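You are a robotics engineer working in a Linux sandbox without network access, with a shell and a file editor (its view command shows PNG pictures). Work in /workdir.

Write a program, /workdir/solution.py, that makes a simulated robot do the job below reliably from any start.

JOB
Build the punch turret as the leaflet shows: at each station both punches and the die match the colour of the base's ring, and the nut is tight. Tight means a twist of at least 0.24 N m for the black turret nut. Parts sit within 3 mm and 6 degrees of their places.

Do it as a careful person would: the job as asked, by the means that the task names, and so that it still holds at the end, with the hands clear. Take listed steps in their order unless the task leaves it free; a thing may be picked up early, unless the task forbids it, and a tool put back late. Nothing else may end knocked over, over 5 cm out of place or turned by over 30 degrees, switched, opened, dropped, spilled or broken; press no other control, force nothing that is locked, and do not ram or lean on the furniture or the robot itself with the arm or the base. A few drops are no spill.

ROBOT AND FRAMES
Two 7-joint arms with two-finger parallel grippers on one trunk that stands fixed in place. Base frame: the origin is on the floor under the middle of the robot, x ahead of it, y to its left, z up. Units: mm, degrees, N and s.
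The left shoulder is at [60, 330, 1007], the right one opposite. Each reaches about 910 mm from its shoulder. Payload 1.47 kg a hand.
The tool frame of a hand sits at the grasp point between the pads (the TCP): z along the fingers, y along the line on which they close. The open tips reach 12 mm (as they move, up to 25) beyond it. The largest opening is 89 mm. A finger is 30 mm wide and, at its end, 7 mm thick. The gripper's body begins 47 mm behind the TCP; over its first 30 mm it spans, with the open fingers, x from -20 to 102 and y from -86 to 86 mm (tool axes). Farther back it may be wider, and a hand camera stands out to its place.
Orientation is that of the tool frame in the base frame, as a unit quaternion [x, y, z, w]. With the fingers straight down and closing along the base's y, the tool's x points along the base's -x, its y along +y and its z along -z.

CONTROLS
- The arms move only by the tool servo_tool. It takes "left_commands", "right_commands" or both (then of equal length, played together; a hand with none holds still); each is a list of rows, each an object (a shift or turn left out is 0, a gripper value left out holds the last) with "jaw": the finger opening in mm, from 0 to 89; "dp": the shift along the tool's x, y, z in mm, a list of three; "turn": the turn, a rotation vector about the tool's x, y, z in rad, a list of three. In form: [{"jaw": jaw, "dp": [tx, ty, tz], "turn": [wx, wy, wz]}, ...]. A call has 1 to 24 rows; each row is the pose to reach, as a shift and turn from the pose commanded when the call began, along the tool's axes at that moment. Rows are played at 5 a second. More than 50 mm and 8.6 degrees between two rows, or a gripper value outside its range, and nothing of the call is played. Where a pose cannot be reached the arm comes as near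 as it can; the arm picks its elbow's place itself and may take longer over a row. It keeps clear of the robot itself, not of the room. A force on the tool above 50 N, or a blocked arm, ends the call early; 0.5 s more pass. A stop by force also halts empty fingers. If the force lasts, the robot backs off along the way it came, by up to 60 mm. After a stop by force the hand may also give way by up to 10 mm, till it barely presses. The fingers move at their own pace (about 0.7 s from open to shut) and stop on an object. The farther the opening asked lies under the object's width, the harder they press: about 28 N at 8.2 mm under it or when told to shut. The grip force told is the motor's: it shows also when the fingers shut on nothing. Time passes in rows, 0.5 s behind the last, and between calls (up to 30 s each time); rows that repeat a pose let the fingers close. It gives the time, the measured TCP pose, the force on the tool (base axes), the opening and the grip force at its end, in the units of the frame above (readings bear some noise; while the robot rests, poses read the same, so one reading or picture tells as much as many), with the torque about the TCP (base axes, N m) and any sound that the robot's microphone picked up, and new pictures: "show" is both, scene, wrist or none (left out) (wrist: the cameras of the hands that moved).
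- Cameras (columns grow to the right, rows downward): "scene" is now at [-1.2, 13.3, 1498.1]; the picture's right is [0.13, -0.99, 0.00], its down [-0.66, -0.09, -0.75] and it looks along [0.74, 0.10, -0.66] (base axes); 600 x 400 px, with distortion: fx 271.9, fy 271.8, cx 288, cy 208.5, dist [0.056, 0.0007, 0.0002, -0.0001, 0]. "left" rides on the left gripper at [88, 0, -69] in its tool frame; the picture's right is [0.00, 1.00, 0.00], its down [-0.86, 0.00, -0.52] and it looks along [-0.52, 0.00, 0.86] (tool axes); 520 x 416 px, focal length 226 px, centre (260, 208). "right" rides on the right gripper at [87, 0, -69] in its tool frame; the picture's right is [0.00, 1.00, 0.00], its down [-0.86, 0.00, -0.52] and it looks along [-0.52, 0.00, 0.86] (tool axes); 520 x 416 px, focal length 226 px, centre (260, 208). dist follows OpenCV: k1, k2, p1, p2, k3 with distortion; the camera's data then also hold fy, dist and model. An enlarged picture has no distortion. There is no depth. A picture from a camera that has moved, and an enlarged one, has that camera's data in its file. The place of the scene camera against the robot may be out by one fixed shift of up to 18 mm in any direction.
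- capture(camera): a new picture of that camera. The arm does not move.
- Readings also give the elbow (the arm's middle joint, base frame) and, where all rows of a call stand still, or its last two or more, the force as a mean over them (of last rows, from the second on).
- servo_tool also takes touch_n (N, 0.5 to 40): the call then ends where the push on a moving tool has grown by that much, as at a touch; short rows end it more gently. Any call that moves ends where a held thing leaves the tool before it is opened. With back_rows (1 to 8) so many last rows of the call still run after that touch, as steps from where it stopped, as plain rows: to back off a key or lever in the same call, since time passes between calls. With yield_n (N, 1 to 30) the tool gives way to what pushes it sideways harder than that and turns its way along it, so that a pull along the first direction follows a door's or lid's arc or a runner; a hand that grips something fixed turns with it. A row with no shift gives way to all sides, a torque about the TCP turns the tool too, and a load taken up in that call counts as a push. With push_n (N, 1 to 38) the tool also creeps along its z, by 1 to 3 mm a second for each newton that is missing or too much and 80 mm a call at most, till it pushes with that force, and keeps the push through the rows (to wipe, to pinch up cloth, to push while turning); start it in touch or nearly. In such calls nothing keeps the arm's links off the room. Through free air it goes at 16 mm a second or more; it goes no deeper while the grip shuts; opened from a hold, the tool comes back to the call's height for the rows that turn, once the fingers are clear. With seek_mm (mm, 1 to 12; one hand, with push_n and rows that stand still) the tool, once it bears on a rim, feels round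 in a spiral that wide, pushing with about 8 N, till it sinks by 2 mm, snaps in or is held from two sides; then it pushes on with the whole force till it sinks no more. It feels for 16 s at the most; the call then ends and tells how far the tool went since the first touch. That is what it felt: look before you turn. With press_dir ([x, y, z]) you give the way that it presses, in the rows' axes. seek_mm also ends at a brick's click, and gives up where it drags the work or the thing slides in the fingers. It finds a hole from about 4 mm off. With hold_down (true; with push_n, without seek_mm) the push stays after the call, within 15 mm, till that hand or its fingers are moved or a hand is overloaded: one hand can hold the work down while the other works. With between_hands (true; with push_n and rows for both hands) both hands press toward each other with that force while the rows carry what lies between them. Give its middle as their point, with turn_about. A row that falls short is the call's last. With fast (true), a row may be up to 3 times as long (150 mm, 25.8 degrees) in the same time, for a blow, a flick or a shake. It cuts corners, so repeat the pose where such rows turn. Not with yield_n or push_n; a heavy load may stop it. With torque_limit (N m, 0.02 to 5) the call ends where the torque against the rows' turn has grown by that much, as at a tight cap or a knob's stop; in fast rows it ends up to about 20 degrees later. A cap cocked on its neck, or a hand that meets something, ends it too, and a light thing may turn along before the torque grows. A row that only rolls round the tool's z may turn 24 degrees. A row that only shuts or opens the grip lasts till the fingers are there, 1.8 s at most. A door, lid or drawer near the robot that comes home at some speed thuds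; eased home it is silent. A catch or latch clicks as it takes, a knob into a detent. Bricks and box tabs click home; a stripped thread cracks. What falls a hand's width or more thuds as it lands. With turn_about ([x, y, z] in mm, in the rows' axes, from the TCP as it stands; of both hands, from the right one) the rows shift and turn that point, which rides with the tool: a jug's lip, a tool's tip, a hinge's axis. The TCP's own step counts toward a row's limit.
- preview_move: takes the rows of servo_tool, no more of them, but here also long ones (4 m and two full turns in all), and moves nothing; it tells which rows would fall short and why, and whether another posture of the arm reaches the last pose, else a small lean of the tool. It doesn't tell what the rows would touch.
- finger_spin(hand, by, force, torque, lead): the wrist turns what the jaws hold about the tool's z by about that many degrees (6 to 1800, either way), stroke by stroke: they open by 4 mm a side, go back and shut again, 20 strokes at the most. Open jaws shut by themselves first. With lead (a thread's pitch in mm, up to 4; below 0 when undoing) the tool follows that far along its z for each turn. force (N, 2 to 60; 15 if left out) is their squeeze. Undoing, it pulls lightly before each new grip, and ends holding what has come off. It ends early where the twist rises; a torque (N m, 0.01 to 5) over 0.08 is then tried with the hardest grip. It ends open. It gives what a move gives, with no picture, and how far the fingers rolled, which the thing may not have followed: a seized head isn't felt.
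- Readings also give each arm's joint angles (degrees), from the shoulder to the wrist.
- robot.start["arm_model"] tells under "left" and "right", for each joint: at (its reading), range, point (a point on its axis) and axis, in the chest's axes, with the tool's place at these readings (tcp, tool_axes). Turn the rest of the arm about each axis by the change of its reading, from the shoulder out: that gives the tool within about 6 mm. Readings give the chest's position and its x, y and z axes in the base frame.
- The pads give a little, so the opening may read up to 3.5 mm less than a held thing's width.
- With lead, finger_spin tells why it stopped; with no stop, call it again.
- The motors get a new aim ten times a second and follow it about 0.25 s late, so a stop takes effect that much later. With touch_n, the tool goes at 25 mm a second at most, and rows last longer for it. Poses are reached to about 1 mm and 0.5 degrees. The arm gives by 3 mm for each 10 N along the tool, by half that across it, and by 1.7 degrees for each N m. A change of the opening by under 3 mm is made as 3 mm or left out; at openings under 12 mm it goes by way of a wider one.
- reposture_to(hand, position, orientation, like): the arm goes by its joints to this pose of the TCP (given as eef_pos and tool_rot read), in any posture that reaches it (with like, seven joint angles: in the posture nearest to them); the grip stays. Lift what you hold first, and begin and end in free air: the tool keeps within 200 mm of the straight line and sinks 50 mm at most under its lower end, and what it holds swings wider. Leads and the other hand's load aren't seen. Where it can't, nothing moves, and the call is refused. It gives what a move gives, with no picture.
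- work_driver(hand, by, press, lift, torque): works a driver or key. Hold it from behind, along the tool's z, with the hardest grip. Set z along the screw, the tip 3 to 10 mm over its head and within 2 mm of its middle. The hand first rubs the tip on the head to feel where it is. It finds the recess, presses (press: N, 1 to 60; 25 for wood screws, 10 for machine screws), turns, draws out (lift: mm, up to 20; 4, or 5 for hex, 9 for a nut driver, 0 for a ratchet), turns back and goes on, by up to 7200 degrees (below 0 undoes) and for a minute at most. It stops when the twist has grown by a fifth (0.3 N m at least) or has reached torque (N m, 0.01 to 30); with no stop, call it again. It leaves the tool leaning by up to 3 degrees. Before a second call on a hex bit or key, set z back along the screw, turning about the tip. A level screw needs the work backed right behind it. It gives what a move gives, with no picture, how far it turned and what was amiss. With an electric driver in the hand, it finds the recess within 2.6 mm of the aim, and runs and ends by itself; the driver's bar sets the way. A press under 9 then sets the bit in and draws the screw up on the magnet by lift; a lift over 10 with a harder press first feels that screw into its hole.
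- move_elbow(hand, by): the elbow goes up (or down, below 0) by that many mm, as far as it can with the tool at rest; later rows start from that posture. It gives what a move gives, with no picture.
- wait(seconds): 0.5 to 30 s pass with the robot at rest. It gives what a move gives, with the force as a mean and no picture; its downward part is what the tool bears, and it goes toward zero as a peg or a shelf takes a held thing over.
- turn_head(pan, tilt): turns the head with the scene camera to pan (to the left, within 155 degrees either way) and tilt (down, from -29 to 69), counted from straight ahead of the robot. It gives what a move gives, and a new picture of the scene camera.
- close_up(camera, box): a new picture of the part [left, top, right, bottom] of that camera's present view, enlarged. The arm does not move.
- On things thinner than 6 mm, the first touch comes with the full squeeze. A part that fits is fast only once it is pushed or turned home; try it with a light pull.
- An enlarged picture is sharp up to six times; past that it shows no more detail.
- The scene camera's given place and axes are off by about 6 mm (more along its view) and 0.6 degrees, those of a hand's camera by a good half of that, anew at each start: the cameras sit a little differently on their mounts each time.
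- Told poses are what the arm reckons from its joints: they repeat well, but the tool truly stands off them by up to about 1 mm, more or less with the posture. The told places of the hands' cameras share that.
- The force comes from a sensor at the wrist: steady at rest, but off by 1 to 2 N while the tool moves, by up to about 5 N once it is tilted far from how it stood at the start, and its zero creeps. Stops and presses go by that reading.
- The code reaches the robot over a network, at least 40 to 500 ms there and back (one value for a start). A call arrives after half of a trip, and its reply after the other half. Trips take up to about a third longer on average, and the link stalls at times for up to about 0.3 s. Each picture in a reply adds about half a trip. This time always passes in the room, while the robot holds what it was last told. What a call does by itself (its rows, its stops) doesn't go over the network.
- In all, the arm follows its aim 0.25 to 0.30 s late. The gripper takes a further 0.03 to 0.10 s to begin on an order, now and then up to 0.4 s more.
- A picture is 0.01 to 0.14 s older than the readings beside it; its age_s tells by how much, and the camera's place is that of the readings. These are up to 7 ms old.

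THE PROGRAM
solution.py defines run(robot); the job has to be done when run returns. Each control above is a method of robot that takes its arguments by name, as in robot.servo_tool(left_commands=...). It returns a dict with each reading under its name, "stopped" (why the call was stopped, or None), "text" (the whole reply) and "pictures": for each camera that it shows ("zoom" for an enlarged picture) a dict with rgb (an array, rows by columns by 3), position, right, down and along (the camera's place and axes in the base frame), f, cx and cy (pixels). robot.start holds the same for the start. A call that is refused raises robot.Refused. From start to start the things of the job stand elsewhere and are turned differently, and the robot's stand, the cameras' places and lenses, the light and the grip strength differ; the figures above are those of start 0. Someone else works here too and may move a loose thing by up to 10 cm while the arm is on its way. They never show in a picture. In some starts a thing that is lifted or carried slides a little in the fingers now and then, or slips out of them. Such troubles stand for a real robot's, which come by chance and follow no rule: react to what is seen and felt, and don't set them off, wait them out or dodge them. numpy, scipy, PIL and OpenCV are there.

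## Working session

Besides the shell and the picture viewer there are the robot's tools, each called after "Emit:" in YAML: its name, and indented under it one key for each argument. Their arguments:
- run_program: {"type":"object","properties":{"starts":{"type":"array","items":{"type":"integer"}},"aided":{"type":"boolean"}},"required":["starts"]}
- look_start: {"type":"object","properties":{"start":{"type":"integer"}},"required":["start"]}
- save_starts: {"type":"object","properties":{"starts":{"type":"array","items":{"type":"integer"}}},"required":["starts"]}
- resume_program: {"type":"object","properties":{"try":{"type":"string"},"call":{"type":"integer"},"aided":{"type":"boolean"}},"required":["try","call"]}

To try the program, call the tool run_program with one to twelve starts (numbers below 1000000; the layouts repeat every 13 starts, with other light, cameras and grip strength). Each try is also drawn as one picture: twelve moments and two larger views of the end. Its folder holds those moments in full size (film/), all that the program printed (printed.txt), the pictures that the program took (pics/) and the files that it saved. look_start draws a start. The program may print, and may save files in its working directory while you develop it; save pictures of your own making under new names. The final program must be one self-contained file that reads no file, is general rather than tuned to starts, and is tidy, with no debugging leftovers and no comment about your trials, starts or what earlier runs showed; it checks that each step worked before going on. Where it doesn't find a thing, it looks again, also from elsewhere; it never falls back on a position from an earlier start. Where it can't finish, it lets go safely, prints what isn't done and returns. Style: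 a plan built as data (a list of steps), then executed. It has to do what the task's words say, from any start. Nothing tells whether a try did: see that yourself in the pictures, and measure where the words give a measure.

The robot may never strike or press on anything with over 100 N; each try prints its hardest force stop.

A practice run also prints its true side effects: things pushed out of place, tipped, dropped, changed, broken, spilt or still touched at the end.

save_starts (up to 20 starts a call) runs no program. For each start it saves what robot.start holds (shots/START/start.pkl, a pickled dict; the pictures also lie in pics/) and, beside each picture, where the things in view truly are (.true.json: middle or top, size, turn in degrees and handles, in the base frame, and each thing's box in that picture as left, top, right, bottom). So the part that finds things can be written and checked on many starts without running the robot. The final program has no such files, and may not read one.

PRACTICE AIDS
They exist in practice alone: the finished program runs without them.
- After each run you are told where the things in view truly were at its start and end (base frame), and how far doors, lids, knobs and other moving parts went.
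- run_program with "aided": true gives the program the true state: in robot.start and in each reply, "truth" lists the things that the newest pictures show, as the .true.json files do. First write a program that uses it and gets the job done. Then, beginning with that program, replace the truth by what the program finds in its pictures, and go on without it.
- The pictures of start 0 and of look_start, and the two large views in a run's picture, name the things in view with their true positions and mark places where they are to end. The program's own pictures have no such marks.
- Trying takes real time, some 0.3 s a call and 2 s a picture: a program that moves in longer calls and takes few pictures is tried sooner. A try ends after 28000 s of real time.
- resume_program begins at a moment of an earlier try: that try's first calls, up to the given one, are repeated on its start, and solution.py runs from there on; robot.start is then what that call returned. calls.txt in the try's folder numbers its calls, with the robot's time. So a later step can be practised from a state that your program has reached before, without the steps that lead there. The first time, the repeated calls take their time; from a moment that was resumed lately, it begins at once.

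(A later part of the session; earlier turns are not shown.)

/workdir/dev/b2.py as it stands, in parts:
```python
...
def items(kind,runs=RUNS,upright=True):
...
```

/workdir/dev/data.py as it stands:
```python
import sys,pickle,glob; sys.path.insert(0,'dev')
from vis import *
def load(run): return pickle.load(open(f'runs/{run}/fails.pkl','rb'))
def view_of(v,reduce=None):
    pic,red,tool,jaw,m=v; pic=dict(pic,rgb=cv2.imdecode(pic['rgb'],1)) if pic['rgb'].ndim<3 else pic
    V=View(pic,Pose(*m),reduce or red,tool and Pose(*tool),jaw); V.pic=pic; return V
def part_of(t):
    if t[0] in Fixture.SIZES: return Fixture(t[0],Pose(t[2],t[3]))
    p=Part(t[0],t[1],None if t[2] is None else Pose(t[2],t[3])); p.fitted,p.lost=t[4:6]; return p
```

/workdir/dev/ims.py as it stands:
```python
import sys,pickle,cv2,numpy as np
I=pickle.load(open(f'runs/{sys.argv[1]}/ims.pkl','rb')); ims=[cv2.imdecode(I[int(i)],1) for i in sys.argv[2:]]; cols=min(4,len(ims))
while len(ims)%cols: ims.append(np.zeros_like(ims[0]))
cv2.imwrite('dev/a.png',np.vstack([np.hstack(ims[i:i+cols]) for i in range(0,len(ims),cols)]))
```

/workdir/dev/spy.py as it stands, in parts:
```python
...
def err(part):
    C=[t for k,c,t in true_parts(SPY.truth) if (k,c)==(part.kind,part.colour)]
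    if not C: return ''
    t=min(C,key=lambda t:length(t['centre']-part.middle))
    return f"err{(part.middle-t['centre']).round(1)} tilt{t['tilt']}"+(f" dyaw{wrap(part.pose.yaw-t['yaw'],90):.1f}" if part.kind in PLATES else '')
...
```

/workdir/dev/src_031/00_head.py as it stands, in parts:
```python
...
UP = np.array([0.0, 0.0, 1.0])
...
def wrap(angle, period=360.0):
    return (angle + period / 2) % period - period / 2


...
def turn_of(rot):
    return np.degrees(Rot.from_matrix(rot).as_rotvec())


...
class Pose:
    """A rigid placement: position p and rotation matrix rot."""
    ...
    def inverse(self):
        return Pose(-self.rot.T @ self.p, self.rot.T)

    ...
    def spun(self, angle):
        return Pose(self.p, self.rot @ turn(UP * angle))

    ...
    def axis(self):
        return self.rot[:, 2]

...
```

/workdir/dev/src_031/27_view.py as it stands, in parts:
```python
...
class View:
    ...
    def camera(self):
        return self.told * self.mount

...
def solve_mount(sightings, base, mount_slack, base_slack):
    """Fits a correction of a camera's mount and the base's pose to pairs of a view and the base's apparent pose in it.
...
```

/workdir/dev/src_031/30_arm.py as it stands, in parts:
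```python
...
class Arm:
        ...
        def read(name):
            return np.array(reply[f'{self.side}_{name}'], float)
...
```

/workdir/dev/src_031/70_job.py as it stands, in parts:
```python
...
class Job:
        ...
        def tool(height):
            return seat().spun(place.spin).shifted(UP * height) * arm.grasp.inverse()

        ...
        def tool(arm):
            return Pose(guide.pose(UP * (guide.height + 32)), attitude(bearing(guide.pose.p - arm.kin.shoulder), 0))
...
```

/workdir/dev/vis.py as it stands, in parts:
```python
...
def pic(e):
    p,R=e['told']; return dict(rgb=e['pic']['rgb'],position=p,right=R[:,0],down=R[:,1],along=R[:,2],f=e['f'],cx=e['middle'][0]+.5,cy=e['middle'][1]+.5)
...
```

```bash
cd /workdir && python3 dev/ims.py 031_start48 12 16 && cat > dev/c18.py <<'E'
from data import *
r='031_start45'; E={e['no']:e for e in load(r) if e['tag']=='match'}
for nos in ((0,1,2,3,4,5),(6,7,8,9,10),(11,12,13,14,15)):
    S=[]
    for n in nos:
        e=E[n]; v=view_of(e['views'][0]); p=part_of(e['extra'][4][0]); S.append((v,p.pose))
        print(n,v.camera.p.round(),v.camera.axis.round(2),p.pose.p.round(1),round(p.pose.yaw,2),[t['centre'] for t in e['truth'] if 'base' in t['name']])
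    b=Pose([*p.pose.p[:2],890]).spun(p.pose.yaw)
    m,pose,mis=solve_mount(S,b,(4,4,8,.35,.35,.35),(30,30,.05,5)); print(m.p.round(1),turn_of(m.rot).round(2),pose.p.round(1),pose.yaw,mis)
    for i in range(len(S)):
        m,pose,mis=solve_mount(S[:i]+S[i+1:],b,(4,4,8,.35,.35,.35),(30,30,.05,5)); print('  without',nos[i],m.p.round(1),turn_of(m.rot).round(2),pose.p.round(1),round(pose.yaw,2),round(mis,2))
E
python3 dev/c18.py
```

```text
0 [ 530.   52. 1297.] [ 0.05  0.04 -1.  ] [584.3 104.3 889.2] -22.66 [[584.0, 109.0, 998.0]]
1 [ 468.  144. 1158.] [ 0.31 -0.11 -0.95] [582.5 105.5 889.2] -22.64 [[584.0, 109.0, 998.0]]
2 [ 605.  -17. 1158.] [-0.06  0.31 -0.95] [586.4 107.3 888.7] -22.67 [[584.0, 109.0, 998.0]]
3 [ 492.   26. 1158.] [ 0.25  0.2  -0.95] [584.8 105.2 889.2] -22.67 [[584.0, 109.0, 998.0]]
4 [ 488.   86. 1364.] [ 0.07  0.01 -1.  ] [582.6 104.8 889.1] -22.66 [[584.0, 109.0, 998.0]]
5 [ 514.  -88. 1185.] [ 0.16  0.45 -0.88] [585.9 105.6 888.8] -22.66 [[584.0, 109.0, 998.0]]
[-2.1  0.5 -0.5] [ 0.31 -0.05  0.06] [584.1 107.4 890. ] -22.710284748584975 0.1729304090598731
  without 0 [-2.2  0.5 -0.5] [ 0.29 -0.02 -0.03] [584.  107.4 890. ] -22.63 0.15
  without 1 [-1.8  0.6 -0.5] [ 0.32 -0.08  0.06] [584.2 107.4 890. ] -22.72 0.17
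  without 2 [-2.   0.4 -0.4] [ 0.3  -0.05  0.05] [584.1 107.3 890. ] -22.7 0.16
  without 3 [-2.2  0.5 -0.5] [ 0.3  -0.03  0.08] [584.1 107.4 890. ] -22.74 0.19
  without 4 [-1.6  0.8 -0.4] [ 0.37 -0.13 -0.05] [584.  107.4 890. ] -22.59 0.12
  without 5 [-2.1  0.5 -0.5] [ 0.3  -0.06  0.08] [584.  107.4 890. ] -22.74 0.19
6 [ 508.  139. 1295.] [ 0.07 -0.03 -1.  ] [585.2 106.9 892.7] -22.64 [[584.0, 109.0, 998.0]]
7 [ 570.  229. 1158.] [ 0.04 -0.32 -0.95] [579.3 108.4 889.7] -22.61 [[584.0, 109.0, 998.0]]
8 [ 481.   35. 1158.] [ 0.26  0.19 -0.95] [586.9 103.2 894.3] -23.08 [[584.0, 109.0, 998.0]]
9 [ 473.  152. 1158.] [ 0.3  -0.13 -0.95] [580.7 102.2 893.1] -23.06 [[584.0, 109.0, 998.0]]
10 [ 523.  181. 1364.] [ 0.04 -0.05 -1.  ] [583.2 108.9 890.5] -22.41 [[584.0, 109.0, 998.0]]
[-13.3  -0.4   3. ] [0.03 1.35 1.27] [585.2 108.8 890. ] -24.12801848273285 2.026067291897178
  without 6 [-12.6   0.6   3.4] [0.29 1.27 0.98] [585.  108.4 890. ] -23.87 1.73
  without 7 [-15.5   0.8   4.1] [0.08 1.77 1.08] [584. 109. 890.] -23.96 1.63
  without 8 [-15.   -0.2   2.5] [0.14 1.49 1.03] [586.4 109.  890. ] -23.81 1.76
  without 9 [-11.2  -0.4   2.5] [0.   1.1  0.54] [585.4 109.3 890. ] -23.27 1.3
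  without 10 [-15.1  -3.4   2.4] [-0.6   1.81  1.1 ] [585.  108.4 890. ] -24.1 1.84
11 [ 508.  140. 1295.] [ 0.06 -0.02 -1.  ] [585.  107.  892.8] -22.59 [[584.0, 109.0, 998.0]]
12 [ 570.  230. 1158.] [ 0.04 -0.32 -0.95] [579.3 108.5 889.8] -22.6 [[584.0, 109.0, 998.0]]
13 [ 480.   35. 1158.] [ 0.26  0.19 -0.95] [587.1 103.  894.4] -23.08 [[584.0, 109.0, 998.0]]
14 [ 474.  152. 1158.] [ 0.3  -0.13 -0.95] [580.9 102.3 893.1] -23.06 [[584.0, 109.0, 998.0]]
15 [ 522.  181. 1364.] [ 0.04 -0.05 -1.  ] [583.1 109.1 890.7] -22.41 [[584.0, 109.0, 998.0]]
[-13.4  -0.2   3.2] [0.09 1.3  1.58] [585.3 108.9 890. ] -24.424656241045493 1.815559169153019
  without 11 [-12.7   0.8   3.5] [0.34 1.25 1.04] [585.1 108.5 890. ] -23.94 1.57
  without 12 [-15.4   0.6   4.3] [0.11 1.67 1.35] [584.3 109.1 890. ] -24.22 1.5
  without 13 [-14.8  -0.    2.6] [0.18 1.41 1.37] [586.3 109.  890. ] -24.13 1.65
  without 14 [-11.6  -0.1   2.8] [0.08 1.11 0.73] [585.5 109.4 890. ] -23.45 1.21
  without 15 [-15.2  -2.9   2.6] [-0.48  1.78  1.26] [585.1 108.5 890. ] -24.24 1.68
```

View /workdir/dev/a.png

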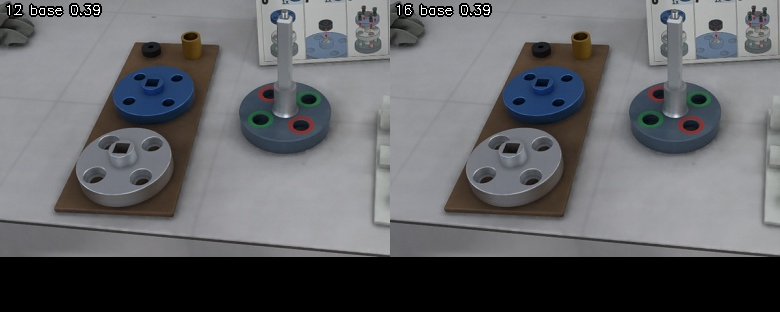

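```bash
cd /workdir && sed -n 1,60p runs/031_start45/moves.txt | awk -F'#' '{print}' | grep left | cut -c1-220 | head -24; cat > dev/c19.py <<'E'
from data import *
import os,re
for f in sorted(glob.glob('runs/0[23]*/log.txt')):
    r=f.split('/')[1]
    if r<'026': continue
    L=open(f).read().split('== 2')[0]; M=re.findall(r'mount (\[.*?\]) (\[.*?\]) err(\[.*?\]).*dyaw(\S+)',L)
    print(r,' | '.join(re.sub(' +',' ',' '.join(m)) for m in M), 'SETBACK' if 'agree' in L else '')
E
python3 dev/c19.py; python3 dev/ims.py 031_start45 6 7 8 9
```

```text
#1 left dt2.1 way0 off0 [ 14. -25.  -8. 106.  -1.  87. -77.] -> [ 14. -25.  -7. 106.  -0.  87. -77.] got [ 14. -25.  -8. 106.  -1.  87. -77.] at [ 436.  297. 1201.] None | 
#2 left dt2.2 way67 off1 [ 14. -25.  -8. 106.  -1.  87. -77.] -> [-24. -33.  -1. 118.   4.  71. -10.] got [-22. -33.  -2. 118.   3.  70. -10.] at [ 420.  480. 1197.] None | 
#41 left dt1.9 way44 off1 [-22. -33.  -2. 118.   3.  70. -10.] -> [ 23. -29.   0. 122.   0.  52.  -0.] got [ 22. -29.   1. 122.   1.  52.  -0.] at [ 479.  151. 1189.] None | 
#44 left dt3.2 way110 off5 [ 22. -29.   1. 122.   1.  52.  -0.] -> [  -6.    5.   -3.  109.   52.   76. -110.] got [  -1.    5.   -8.  109.   53.   77. -110.] at [ 570.  232. 1047.] None | 
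#47 left dt3.6 way128 off1 [  -1.    5.   -8.  109.   53.   77. -110.] -> [-18. -16.  34.  74.   0.  91.  18.] got [-17. -16.  33.  74.  -0.  91.  18.] at [ 460.  165. 1357.] None | 
#48 left dt1.8 way50 off3 [-17. -16.  33.  74.  -0.  91.  18.] -> [-17.   2.  58.  91. -34.  91.  68.] got [-14.   2.  54.  91. -33.  91.  67.] at [ 505.  129. 1151.] None | 
#49 left dt1.8 way50 off2 [-14.   2.  54.  91. -33.  91.  67.] -> [-16.  20.  82. 108. -67.  91. 118.] got [-15.  18.  80. 108. -66.  90. 117.] at [ 479.   33. 1047.] None | 
#52 left dt1.4 way14 off4 [-15.  18.  80. 108. -66.  90. 117.] -> [-17.  24.  93.  94. -71. 106. 108.] got [-18.  20.  90.  94. -67. 102. 106.] at [ 479.   32. 1157.] None | 
#53 left dt2.0 way60 off2 [-18.  20.  90.  94. -67. 102. 106.] -> [ 17.  -9.  28. 123. -64.  59.  76.] got [ 15.  -9.  30. 124. -63.  58.  75.] at [ 517.   85. 1082.] None | 
#54 left dt2.0 way62 off3 [ 15.  -9.  30. 124. -63.  58.  75.] -> [ 52. -37. -34. 153. -61.  15.  45.] got [ 49. -36. -31. 153. -58.  13.  43.] at [ 471.  153. 1047.] None | 
#57 left dt2.0 way48 off1 [ 49. -36. -31. 153. -58.  13.  43.] -> [ 24. -27. -14. 126. -15.  45.  -5.] got [ 23. -26. -13. 126. -14.  45.  -5.] at [ 535.  282. 1153.] None | 
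#58 left dt1.7 way47 off1 [ 23. -26. -13. 126. -14.  45.  -5.] -> [ -1. -17.   3.  98.  28.  77. -53.] got [ -0. -17.   2.  98.  28.  78. -52.] at [ 504.  205. 1258.] None | 
#63 left dt1.7 way49 off1 [  0. -13.   2.  86.  27.  84. -49.] -> [ 23. -29.   0. 122.   0.  52.  -0.] got [ 22. -29.   1. 122.   0.  52.  -0.] at [ 478.  153. 1189.] None | 
#66 left dt3.2 way110 off5 [ 22. -29.   1. 122.   1.  52.  -0.] -> [  -6.    5.   -3.  109.   52.   76. -110.] got [  -1.    5.   -8.  109.   52.   77. -110.] at [ 569.  232. 1047.] None | 
#69 left dt3.6 way128 off1 [  -1.    5.   -8.  109.   52.   77. -110.] -> [-18. -16.  34.  74.   0.  91.  18.] got [-17. -16.  33.  74.  -0.  91.  18.] at [ 460.  165. 1357.] None | 
#70 left dt1.8 way50 off3 [-17. -16.  33.  74.  -0.  91.  18.] -> [-16.   2.  58.  91. -33.  91.  68.] got [-13.   2.  54.  91. -33.  91.  68.] at [ 505.  129. 1152.] None | 
#71 left dt1.8 way50 off1 [-13.   2.  54.  91. -33.  91.  68.] -> [-16.  20.  82. 108. -67.  91. 118.] got [-16.  18.  80. 108. -66.  90. 117.] at [ 479.   33. 1047.] None | 
#74 left dt1.4 way14 off4 [-16.  18.  80. 108. -66.  90. 117.] -> [-18.  23.  93.  94. -70. 106. 108.] got [-18.  20.  90.  94. -67. 102. 106.] at [ 478.   33. 1157.] None | 
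#75 left dt2.0 way62 off1 [-18.  20.  90.  94. -67. 102. 106.] -> [ 17.  -9.  28. 124. -64.  58.  76.] got [ 17.  -9.  28. 124. -64.  58.  76.] at [ 517.   86. 1082.] None | 
#76 left dt2.0 way59 off3 [ 17.  -9.  28. 124. -64.  58.  76.] -> [ 52. -37. -34. 153. -61.  15.  45.] got [ 49. -36. -31. 153. -58.  13.  44.] at [ 471.  152. 1047.] None | 
#79 left dt2.0 way48 off1 [ 49. -36. -31. 153. -58.  13.  44.] -> [ 24. -26. -14. 126. -15.  45.  -5.] got [ 23. -26. -13. 125. -14.  45.  -5.] at [ 535.  282. 1153.] None | 
#80 left dt1.7 way47 off1 [ 23. -26. -13. 125. -14.  45.  -5.] -> [ -1. -17.   3.  98.  28.  77. -53.] got [  0. -17.   2.  98.  28.  77. -52.] at [ 504.  205. 1258.] None | 
#83 left dt1.9 way42 off0 [  0. -17.   2.  98.  28.  77. -52.] -> [-24. -33.  -1. 118.   4.  71. -10.] got [-24. -33.  -1. 118.   4.  70. -10.] at [ 420.  480. 1197.] None | 
#92 left dt1.7 way38 off0 [-24. -33.  -1. 118.   4.  71. -10.] -> [  3. -28.  -5. 133.  -3.  33.  -2.] got [  2. -28.  -4. 134.  -3.  33.  -2.] at [ 540.  349. 1144.] None | 
026_start0 [2. 0.3 7.1] [ 0.23 0.09 -0.11] [-0. -1.2 1.8] -0.4 | [-0. 5.3 -9.5] [-0.04 -0.14 -0.06] [-0.6 0.2 1.8] -0.3 
026_start2 [ 2. -0.2 4.8] [-0.77 -0.23 0.18] [-1. 1.7 2.3] 0.4 | [1.1 0.5 3.6] [ 0.08 -0.31 -0.09] [-0.8 -1.3 2.3] -0.1 
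027_start3 [ 1.3 -0.3 3.7] [-0.09 0.09 0.06] [-0.4 0.2 0. ] -0.2 | [-0.1 1.2 -2.1] [-0.22 -0.01 0.06] [1.4 0. 0. ] -0.1 
027_start4 [ 1. 1.2 -9.4] [-0.15 -0.04 -0.06] [-0.3 -1.3 0. ] -0.3 | [1.4 3.5 4.8] [ 0.12 -0.01 -0.06] [-0.7 -0.1 0. ] -0.4 
028_start10 [ 0.6 4.1 -2.4] [0.5 0.03 0.16] [-0.7 1.5 0. ] -0.0 | [ 1.5 -1.4 3.6] [ 0.03 0.03 -0.02] [ 1.5 0. -0. ] -0.2 
028_start11 [ 0.5 2.2 -6.9] [-0.35 -0.27 0. ] [-0.5 -0.1 0. ] 0.1 | [-3.1 1.8 10.9] [-0.18 -0.14 0.03] [ 1. -0.9 0. ] -0.3 
028_start8 [-0.7 0. -5.7] [ 0.23 -0.1 -0.09] [0.5 0.1 0. ] 0.1 | [-2.3 0.2 -0.4] [-0.22 -0.09 0.02] [-0.5 1.5 -0. ] 0.1 
028_start9 [0.1 4. 1.2] [0.17 0.23 0.23] [-1.1 -0.5 0. ] -0.3 | [0.2 2.8 4.8] [-0.03 0.27 0.16] [0.8 0.9 0. ] 0.1 
029_start14 [2.4 1.6 0.8] [-0.09 -0.27 0.17] [-0.1 0.6 -0. ] -0.3 | [-0.3 5.1 3.7] [ 0.44 -0.01 0.01] [0.5 0.6 0. ] -0.4 
029_start15 [ -2.4 1.3 -12.3] [-0.13 -0.03 -0.09] [-0.4 -0.2 -0. ] 0.4 | [-0.3 -0.8 4.5] [ 0.06 -0.07 -0.08] [-0.3 -1. 0. ] 0.1 
029_start18 [-5.6 -0.2 1.7] [0.06 0.02 0.02] [0.2 0.4 0. ] 0.0 | [-2.8 -1.8 6.8] [ 0.01 0.27 -0.02] [-0.7 -0.6 0. ] 0.5 
029_start19 [ 0.4 -2.6 -0.8] [ 0.14 0.49 -0.41] [ 1.9 0.2 -0. ] 0.5 | [1.6 2.2 0.5] [ 0.17 -0.13 -0.09] [0.1 0.8 0. ] 0.3 
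029_start20 [ 1.1 -1.2 3.3] [ 0.2 -0.05 0.02] [-0.4 -0.6 -0. ] -0.2 | [-2.1 0.7 -0. ] [0.27 0.14 0.1 ] [0. 0. 0.] -0.1 
029_start22 [ 5.3 4. -6.6] [ 0. -0.03 -0.12] [-1.5 -3. 0. ] 0.3 | [-0.6 -0.7 -3.1] [ 0.15 -0.5 -0.03] [-0.9 0.2 -0. ] 0.4 
029_start24 [-3.8 -1.2 -2.5] [-0.26 0.3 0.11] [ 0.4 -1.1 -0. ] 0.1 | [-3. 0.7 -3.1] [-0.14 -0.17 0.04] [ 0.3 0.3 -0. ] -0.0 
029_start25 [-1.2 -2.6 1.1] [0.33 0.31 0.14] [-0.1 1.6 0. ] 0.3 | [ 1.4 -0.3 -12.6] [ 0.19 0.27 -0.11] [ 1.1 0.2 -0. ] 0.0 
030_start26 [-3.5 -1.4 -6.1] [-0.23 0.4 -0.03] [1. 0.5 0. ] -0.3 | [-2.2 -0.8 -4. ] [0.15 0.35 0.04] [-0.2 -0.4 -0. ] -0.7 
030_start27 [ 1.1 1.7 -2.5] [-0.32 -0.31 -0.15] [-0.3 -0.3 0. ] -0.4 | [-1.6 0.8 5.5] [-0.17 0.13 0.01] [ 0.9 1.1 -0. ] -0.7 
030_start28 [-0.2 0.1 2.8] [-0.15 0.26 0.07] [-0.2 -0.3 0. ] 0.1 | [-2.5 1.7 -5. ] [0.44 0.07 0.04] [0.8 0. 0. ] 0.3 
030_start29 [ 1.5 2.3 -0.3] [-0.16 -0.21 -0.19] [-0.8 -0.9 -0. ] 0.0 | [ 3. -0.5 -6.7] [ 0.05 -0.04 -0.01] [ 0.5 0.1 -0. ] 0.0 
030_start30 [ 1.6 -3.7 -4.2] [-0.22 0.18 0.09] [ 2.1 -1.2 0. ] -0.3 | [ 3.8 -1.7 2.9] [-0.17 -0.29 -0.04] [ 0.2 -0.1 -0. ] -0.1 
030_start34 [-1.7 -2.9 -2.1] [ 0.04 0.18 -0.05] [-1. 0.6 0. ] -0.6 | [-4.3 -2.8 -3. ] [-0.26 0.19 0.24] [ 1.1 0.5 -0. ] 0.2 
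030_start36 [-1.1 7.8 -0.9] [ 0.1 -0.26 0.17] [ 0.4 -0.4 -0. ] -0.2 | [-2.6 1.7 2.6] [0.38 0. 0.02] [-0.7 1.3 0. ] 0.1 
030_start38 [-3.1 -1.8 -2.3] [ 0.05 -0.3 -0.02] [ 0.3 1.3 -0. ] 0.4 | [ 2.8 -2.4 -5.1] [ 0.14 0.01 -0.04] [ 0.1 -1. -0. ] 0.1 
031_start39 [-0.7 -0.9 -4.3] [ 0.09 -0.12 0.03] [-0.7 1.6 0. ] -0.4 | [-0.2 0.2 -1.8] [-0. 0.04 0.02] [0.6 0.7 0. ] -0.4 
031_start41 [ 1.2 2.2 -8.3] [0.38 0.42 0.02] [-2.1 -1. 0. ] 0.1 | [-2.7 3.4 -0.2] [ 0.18 -0.14 -0.05] [-0.6 0. 0. ] 0.5 
031_start42 [ 0.5 -3.4 1.3] [-0.05 -0.06 0.06] [ 1.1 -0.9 0. ] -0.4 | [ 0.8 1. -1.4] [-0.04 0.21 0.01] [-0.2 -0.2 0. ] -0.0 
031_start44 [1.9 0.4 1.5] [ 0.12 -0.17 0.02] [-2.3 0.2 0. ] 0.5 | [ 2.8 -3.4 0.6] [ 0.14 0.32 -0.19] [ 0. 1.3 -0. ] 0.4 
031_start45 [-2.1 0.5 -0.5] [ 0.31 -0.05 0.06] [ 0.1 -1.6 -0. ] 0.3 | [-13.4 -0.2 3.2] [0.09 1.3 1.58] [ 1.3 -0.1 -0. ] -1.4 SETBACK
031_start46 [ 1.7 -1.4 1.7] [-0.52 0.14 -0. ] [ 0.4 -0.6 0. ] -0.5 | [ 4.5 -0.8 9.1] [0.16 0.03 0.01] [-0.7 0.6 0. ] -0.4 
031_start48 [-1. 2.7 -4.7] [-0.19 -0.06 -0.07] [-0. 0.7 -0. ] 0.1 | [ 0.5 -4.2 0.2] [-0.06 0.03 0.13] [ 0.4 -0.3 0. ] 0.3 
031_start49 [ 0.6 -3.2 1. ] [-0.58 0.47 0.04] [ 0.6 0.1 -0. ] 0.1 | [ 3.3 2. -1.1] [ 0.13 -0.21 -0.02] [-0.6 -0.2 0. ] -0.1 
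```

View /workdir/dev/a.png

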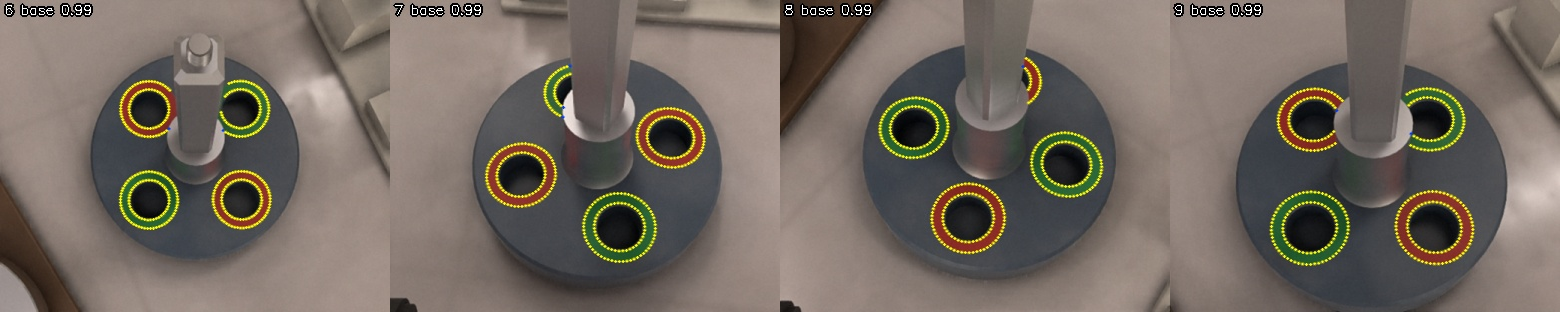

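```bash
cd /workdir && cat > dev/c20.py <<'E'
from data import *
import re
for r in sys.argv[1:]:
  E={e['no']:e for e in load(r) if e['tag']=='match'}
  for n,e in list(E.items())[:16]:
    if e['own'][0][0]!='base' or e['views'][0][2] is None: continue
    v=view_of(e['views'][0]); p=part_of(e['extra'][4][0]); t=[t for t in e['truth'] if 'base' in t['name']][0]
    T=Pose([*t['centre'][:2],890]); a=v.camera.inverse()(p.pose(UP*30)); b=v.told.inverse()(T(UP*30)); tool=Pose(*e['views'][0][2])
    print(n,'cam',b.round(0),'err',(a-b).round(1),'dyaw',round(wrap(p.pose.yaw-t['yaw'],90),2),'lens',tool.inverse()(v.told.p).round(2),turn_of(tool.rot.T@v.told.rot).round(2),'f',round(v.pic['f'],1),np.round([v.pic['cx'],v.pic['cy']],1),v.pic['rgb'].shape,v.pic.get('age_s'))
E
python3 dev/c20.py 031_start45 029_start19; ls runs/031_start45 runs/031_start45/pics | head -30; sed -n 40,62p runs/031_start45/calls.txt | cut -c1-200
```

```text
0 cam [-11. -55. 381.] err [3.8 2.6 0.6] dyaw 0.34 lens [ 85.76   0.78 -69.81] [-24.42 -24.36  87.64] f 629.6 [264.2 306.7] (416, 520, 3) 0.018
1 cam [ -6. -37. 264.] err [3.8 0.3 0.7] dyaw 0.36 lens [ 86.65   0.94 -68.8 ] [-24.4  -24.34  87.5 ] f 622.9 [264.1 308.4] (416, 520, 3) 0.031
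2 cam [  1. -45. 266.] err [2.1 2.3 0.6] dyaw 0.33 lens [ 85.78  -0.46 -69.85] [-24.49 -24.32  87.51] f 581.4 [262.6 292.7] (416, 520, 3) 0.02
3 cam [ -5. -41. 265.] err [3.4 1.8 0.2] dyaw 0.33 lens [ 86.09   0.79 -70.09] [-24.36 -24.37  87.58] f 585.7 [258.7 293.4] (416, 520, 3) 0.044
4 cam [ -6. -67. 450.] err [3.9 2.  0.7] dyaw 0.34 lens [ 86.27   1.14 -69.45] [-24.35 -24.31  87.6 ] f 981.1 [260.  355.3] (416, 520, 3) 0.043
5 cam [ -1. -56. 333.] err [ 2.9  2.7 -0.1] dyaw 0.34 lens [ 86.11   0.26 -70.37] [-24.43 -24.41  87.49] f 764.5 [263.4 348.1] (416, 520, 3) 0.039
6 cam [ -2. -55. 380.] err [ 1.8 -1.9 -2.6] dyaw 0.36 lens [ 86.67  -0.4  -69.47] [-24.42 -24.25  87.59] f 697.6 [260.  311.2] (416, 520, 3) 0.034
7 cam [  0. -37. 264.] err [ 4.7 -0.1  0.4] dyaw 0.39 lens [ 86.42  -0.27 -69.68] [-24.4  -24.39  87.54] f 582.8 [265.1 289.1] (416, 520, 3) 0.039
8 cam [  3. -44. 266.] err [ 6.2  0.  -4.6] dyaw -0.08 lens [ 86.61  -0.59 -69.17] [-24.35 -24.45  87.52] f 585.0 [258.7 292. ] (416, 520, 3) 0.034
9 cam [ -4. -35. 263.] err [ 7.7 -0.6 -3.1] dyaw -0.06 lens [ 86.46  -0.54 -69.81] [-24.43 -24.28  87.61] f 623.7 [260.  314.1] (416, 520, 3) 0.025
10 cam [ -8. -65. 450.] err [ 0.9  0.3 -0.6] dyaw 0.59 lens [ 86.37  -0.41 -69.69] [-24.32 -24.29  87.58] f 981.1 [264.3 359.7] (416, 520, 3) 0.03
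11 cam [ -0. -58. 380.] err [ 1.7 -1.8 -2.7] dyaw 0.41 lens [ 86.47  -0.49 -69.68] [-24.32 -24.4   87.52] f 696.6 [261.5 314.2] (416, 520, 3) 0.041
12 cam [ -1. -38. 265.] err [ 4.7 -0.   0.3] dyaw 0.4 lens [ 86.36  -0.22 -69.93] [-24.43 -24.34  87.6 ] f 582.8 [267.7 291.7] (416, 520, 3) 0.037
13 cam [  2. -44. 266.] err [ 6.5 -0.1 -4.6] dyaw -0.08 lens [ 86.78  -0.27 -69.27] [-24.32 -24.44  87.5 ] f 581.4 [260.  292.7] (416, 520, 3) 0.034
14 cam [ -4. -35. 264.] err [ 7.5 -0.6 -3.1] dyaw -0.06 lens [ 86.41  -0.57 -69.7 ] [-24.35 -24.33  87.61] f 627.9 [261.4 313.4] (416, 520, 3) 0.028
15 cam [ -7. -65. 450.] err [ 0.9  0.5 -0.7] dyaw 0.59 lens [ 85.95  -0.11 -69.58] [-24.38 -24.35  87.58] f 981.1 [260.  359.7] (416, 520, 3) 0.046
0 cam [-16. -36. 380.] err [-2.7  2.5  0.2] dyaw 0.31 lens [ 87.51   0.11 -68.76] [-24.27 -24.49  87.63] f 632.1 [265.6 304.3] (416, 520, 3) 0.133
1 cam [ -47. -114.  291.] err [ 59.7  68.1 -20.4] dyaw -0.16 lens [ 86.88  -0.61 -68.99] [-24.32 -24.4   87.67] f 619.6 [266.8 309.3] (416, 520, 3) 0.132
2 cam [-15. -31. 380.] err [-2.7  1.6  0.7] dyaw 0.15 lens [ 87.39   0.03 -68.33] [-24.35 -24.45  87.71] f 627.9 [262.8 302.3] (416, 520, 3) 0.135
3 cam [  2. -42. 266.] err [-3.1  2.   1.6] dyaw 0.19 lens [ 86.65  -0.62 -68.94] [-24.35 -24.48  87.69] f 626.2 [260.  313.1] (416, 520, 3) 0.117
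4 cam [ -0. -36. 264.] err [-0.9  3.4  1.2] dyaw 0.29 lens [ 86.93   0.74 -68.46] [-24.36 -24.41  87.51] f 581.4 [265.1 292.7] (416, 520, 3) 0.133
5 cam [ -1. -41. 266.] err [-1.6  1.3  1. ] dyaw 0.26 lens [ 87.31   0.07 -68.48] [-24.33 -24.36  87.69] f 585.0 [258.7 292. ] (416, 520, 3) 0.111
6 cam [  4. -69. 450.] err [-3.9  1.9  0.9] dyaw 0.08 lens [ 87.16  -0.51 -68.94] [-24.39 -24.44  87.66] f 981.1 [260.  357.5] (416, 520, 3) 0.112
7 cam [  5. -45. 329.] err [-0.8  2.8  1.3] dyaw 0.32 lens [ 86.9    0.11 -68.46] [-24.46 -24.31  87.61] f 772.0 [260.  344.4] (416, 520, 3) 0.134
8 cam [  2. -57. 380.] err [-1.5 -0.9 -0.2] dyaw 0.23 lens [ 86.6    0.27 -69.22] [-24.43 -24.53  87.58] f 682.5 [261.5 310.5] (416, 520, 3) 0.133
9 cam [  1. -41. 265.] err [-1.2 -0.8 -0.8] dyaw 0.18 lens [ 86.97   0.13 -69.36] [-24.43 -24.38  87.54] f 579.9 [263.8 290. ] (416, 520, 3) 0.123
10 cam [ -1. -40. 265.] err [-1.1 -2.   0.1] dyaw 0.23 lens [ 86.55   0.12 -69.71] [-24.32 -24.37  87.63] f 588.6 [257.4 293.8] (416, 520, 3) 0.109
11 cam [  2. -40. 265.] err [-1.8 -1.3 -0.2] dyaw 0.25 lens [ 86.84   0.51 -69.33] [-24.41 -24.51  87.64] f 615.6 [266.8 307.2] (416, 520, 3) 0.115
12 cam [  1. -68. 450.] err [-0.9 -0.3 -0.6] dyaw 0.15 lens [ 86.75   0.34 -69.04] [-24.47 -24.53  87.56] f 991.4 [264.4 354.7] (416, 520, 3) 0.124
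13 cam [  1. -50. 329.] err [-1.7 -1.6  0.3] dyaw 0.3 lens [ 86.67   0.4  -69.4 ] [-24.38 -24.43  87.7 ] f 717.9 [263.2 326.9] (416, 520, 3) 0.112
15 cam [ -0.  67. 241.] err [-0.9  2.2  0.7] dyaw 0.5 lens [ 86.99   0.13 -68.79] [-24.37 -24.36  87.66] f 668.0 [274.8   0. ] (416, 520, 3) 0.112
runs/031_start45:
calls.txt
fails.pkl
film
film.png
ims.pkl
log.txt
moves.txt
pics
printed.txt
solution.py
states.pkl

runs/031_start45/pics:
000_left.json
000_left.png
000_right.json
000_right.png
000_scene.json
000_scene.png
006_scene.json
006_scene.png
007_zoom.json
007_zoom.png
008_zoom.json
008_zoom.png
009_zoom.json
009_zoom.png
010_zoom.json
010_zoom.png
40 58.4 s reposture_to
41 60.3 s reposture_to
42 61.4 s wait
43 61.5 s close_up
44 64.6 s reposture_to
45 65.7 s wait
46 65.8 s close_up
47 69.3 s reposture_to
48 71.1 s reposture_to
49 72.9 s reposture_to
50 74.0 s wait
51 74.1 s close_up
52 75.4 s reposture_to
53 77.4 s reposture_to
54 79.4 s reposture_to
55 80.6 s wait
56 80.7 s close_up
57 82.6 s reposture_to
58 84.3 s reposture_to
59 85.4 s wait
60 85.5 s close_up
61 86.8 s wait
62 89.2 s servo_tool
```

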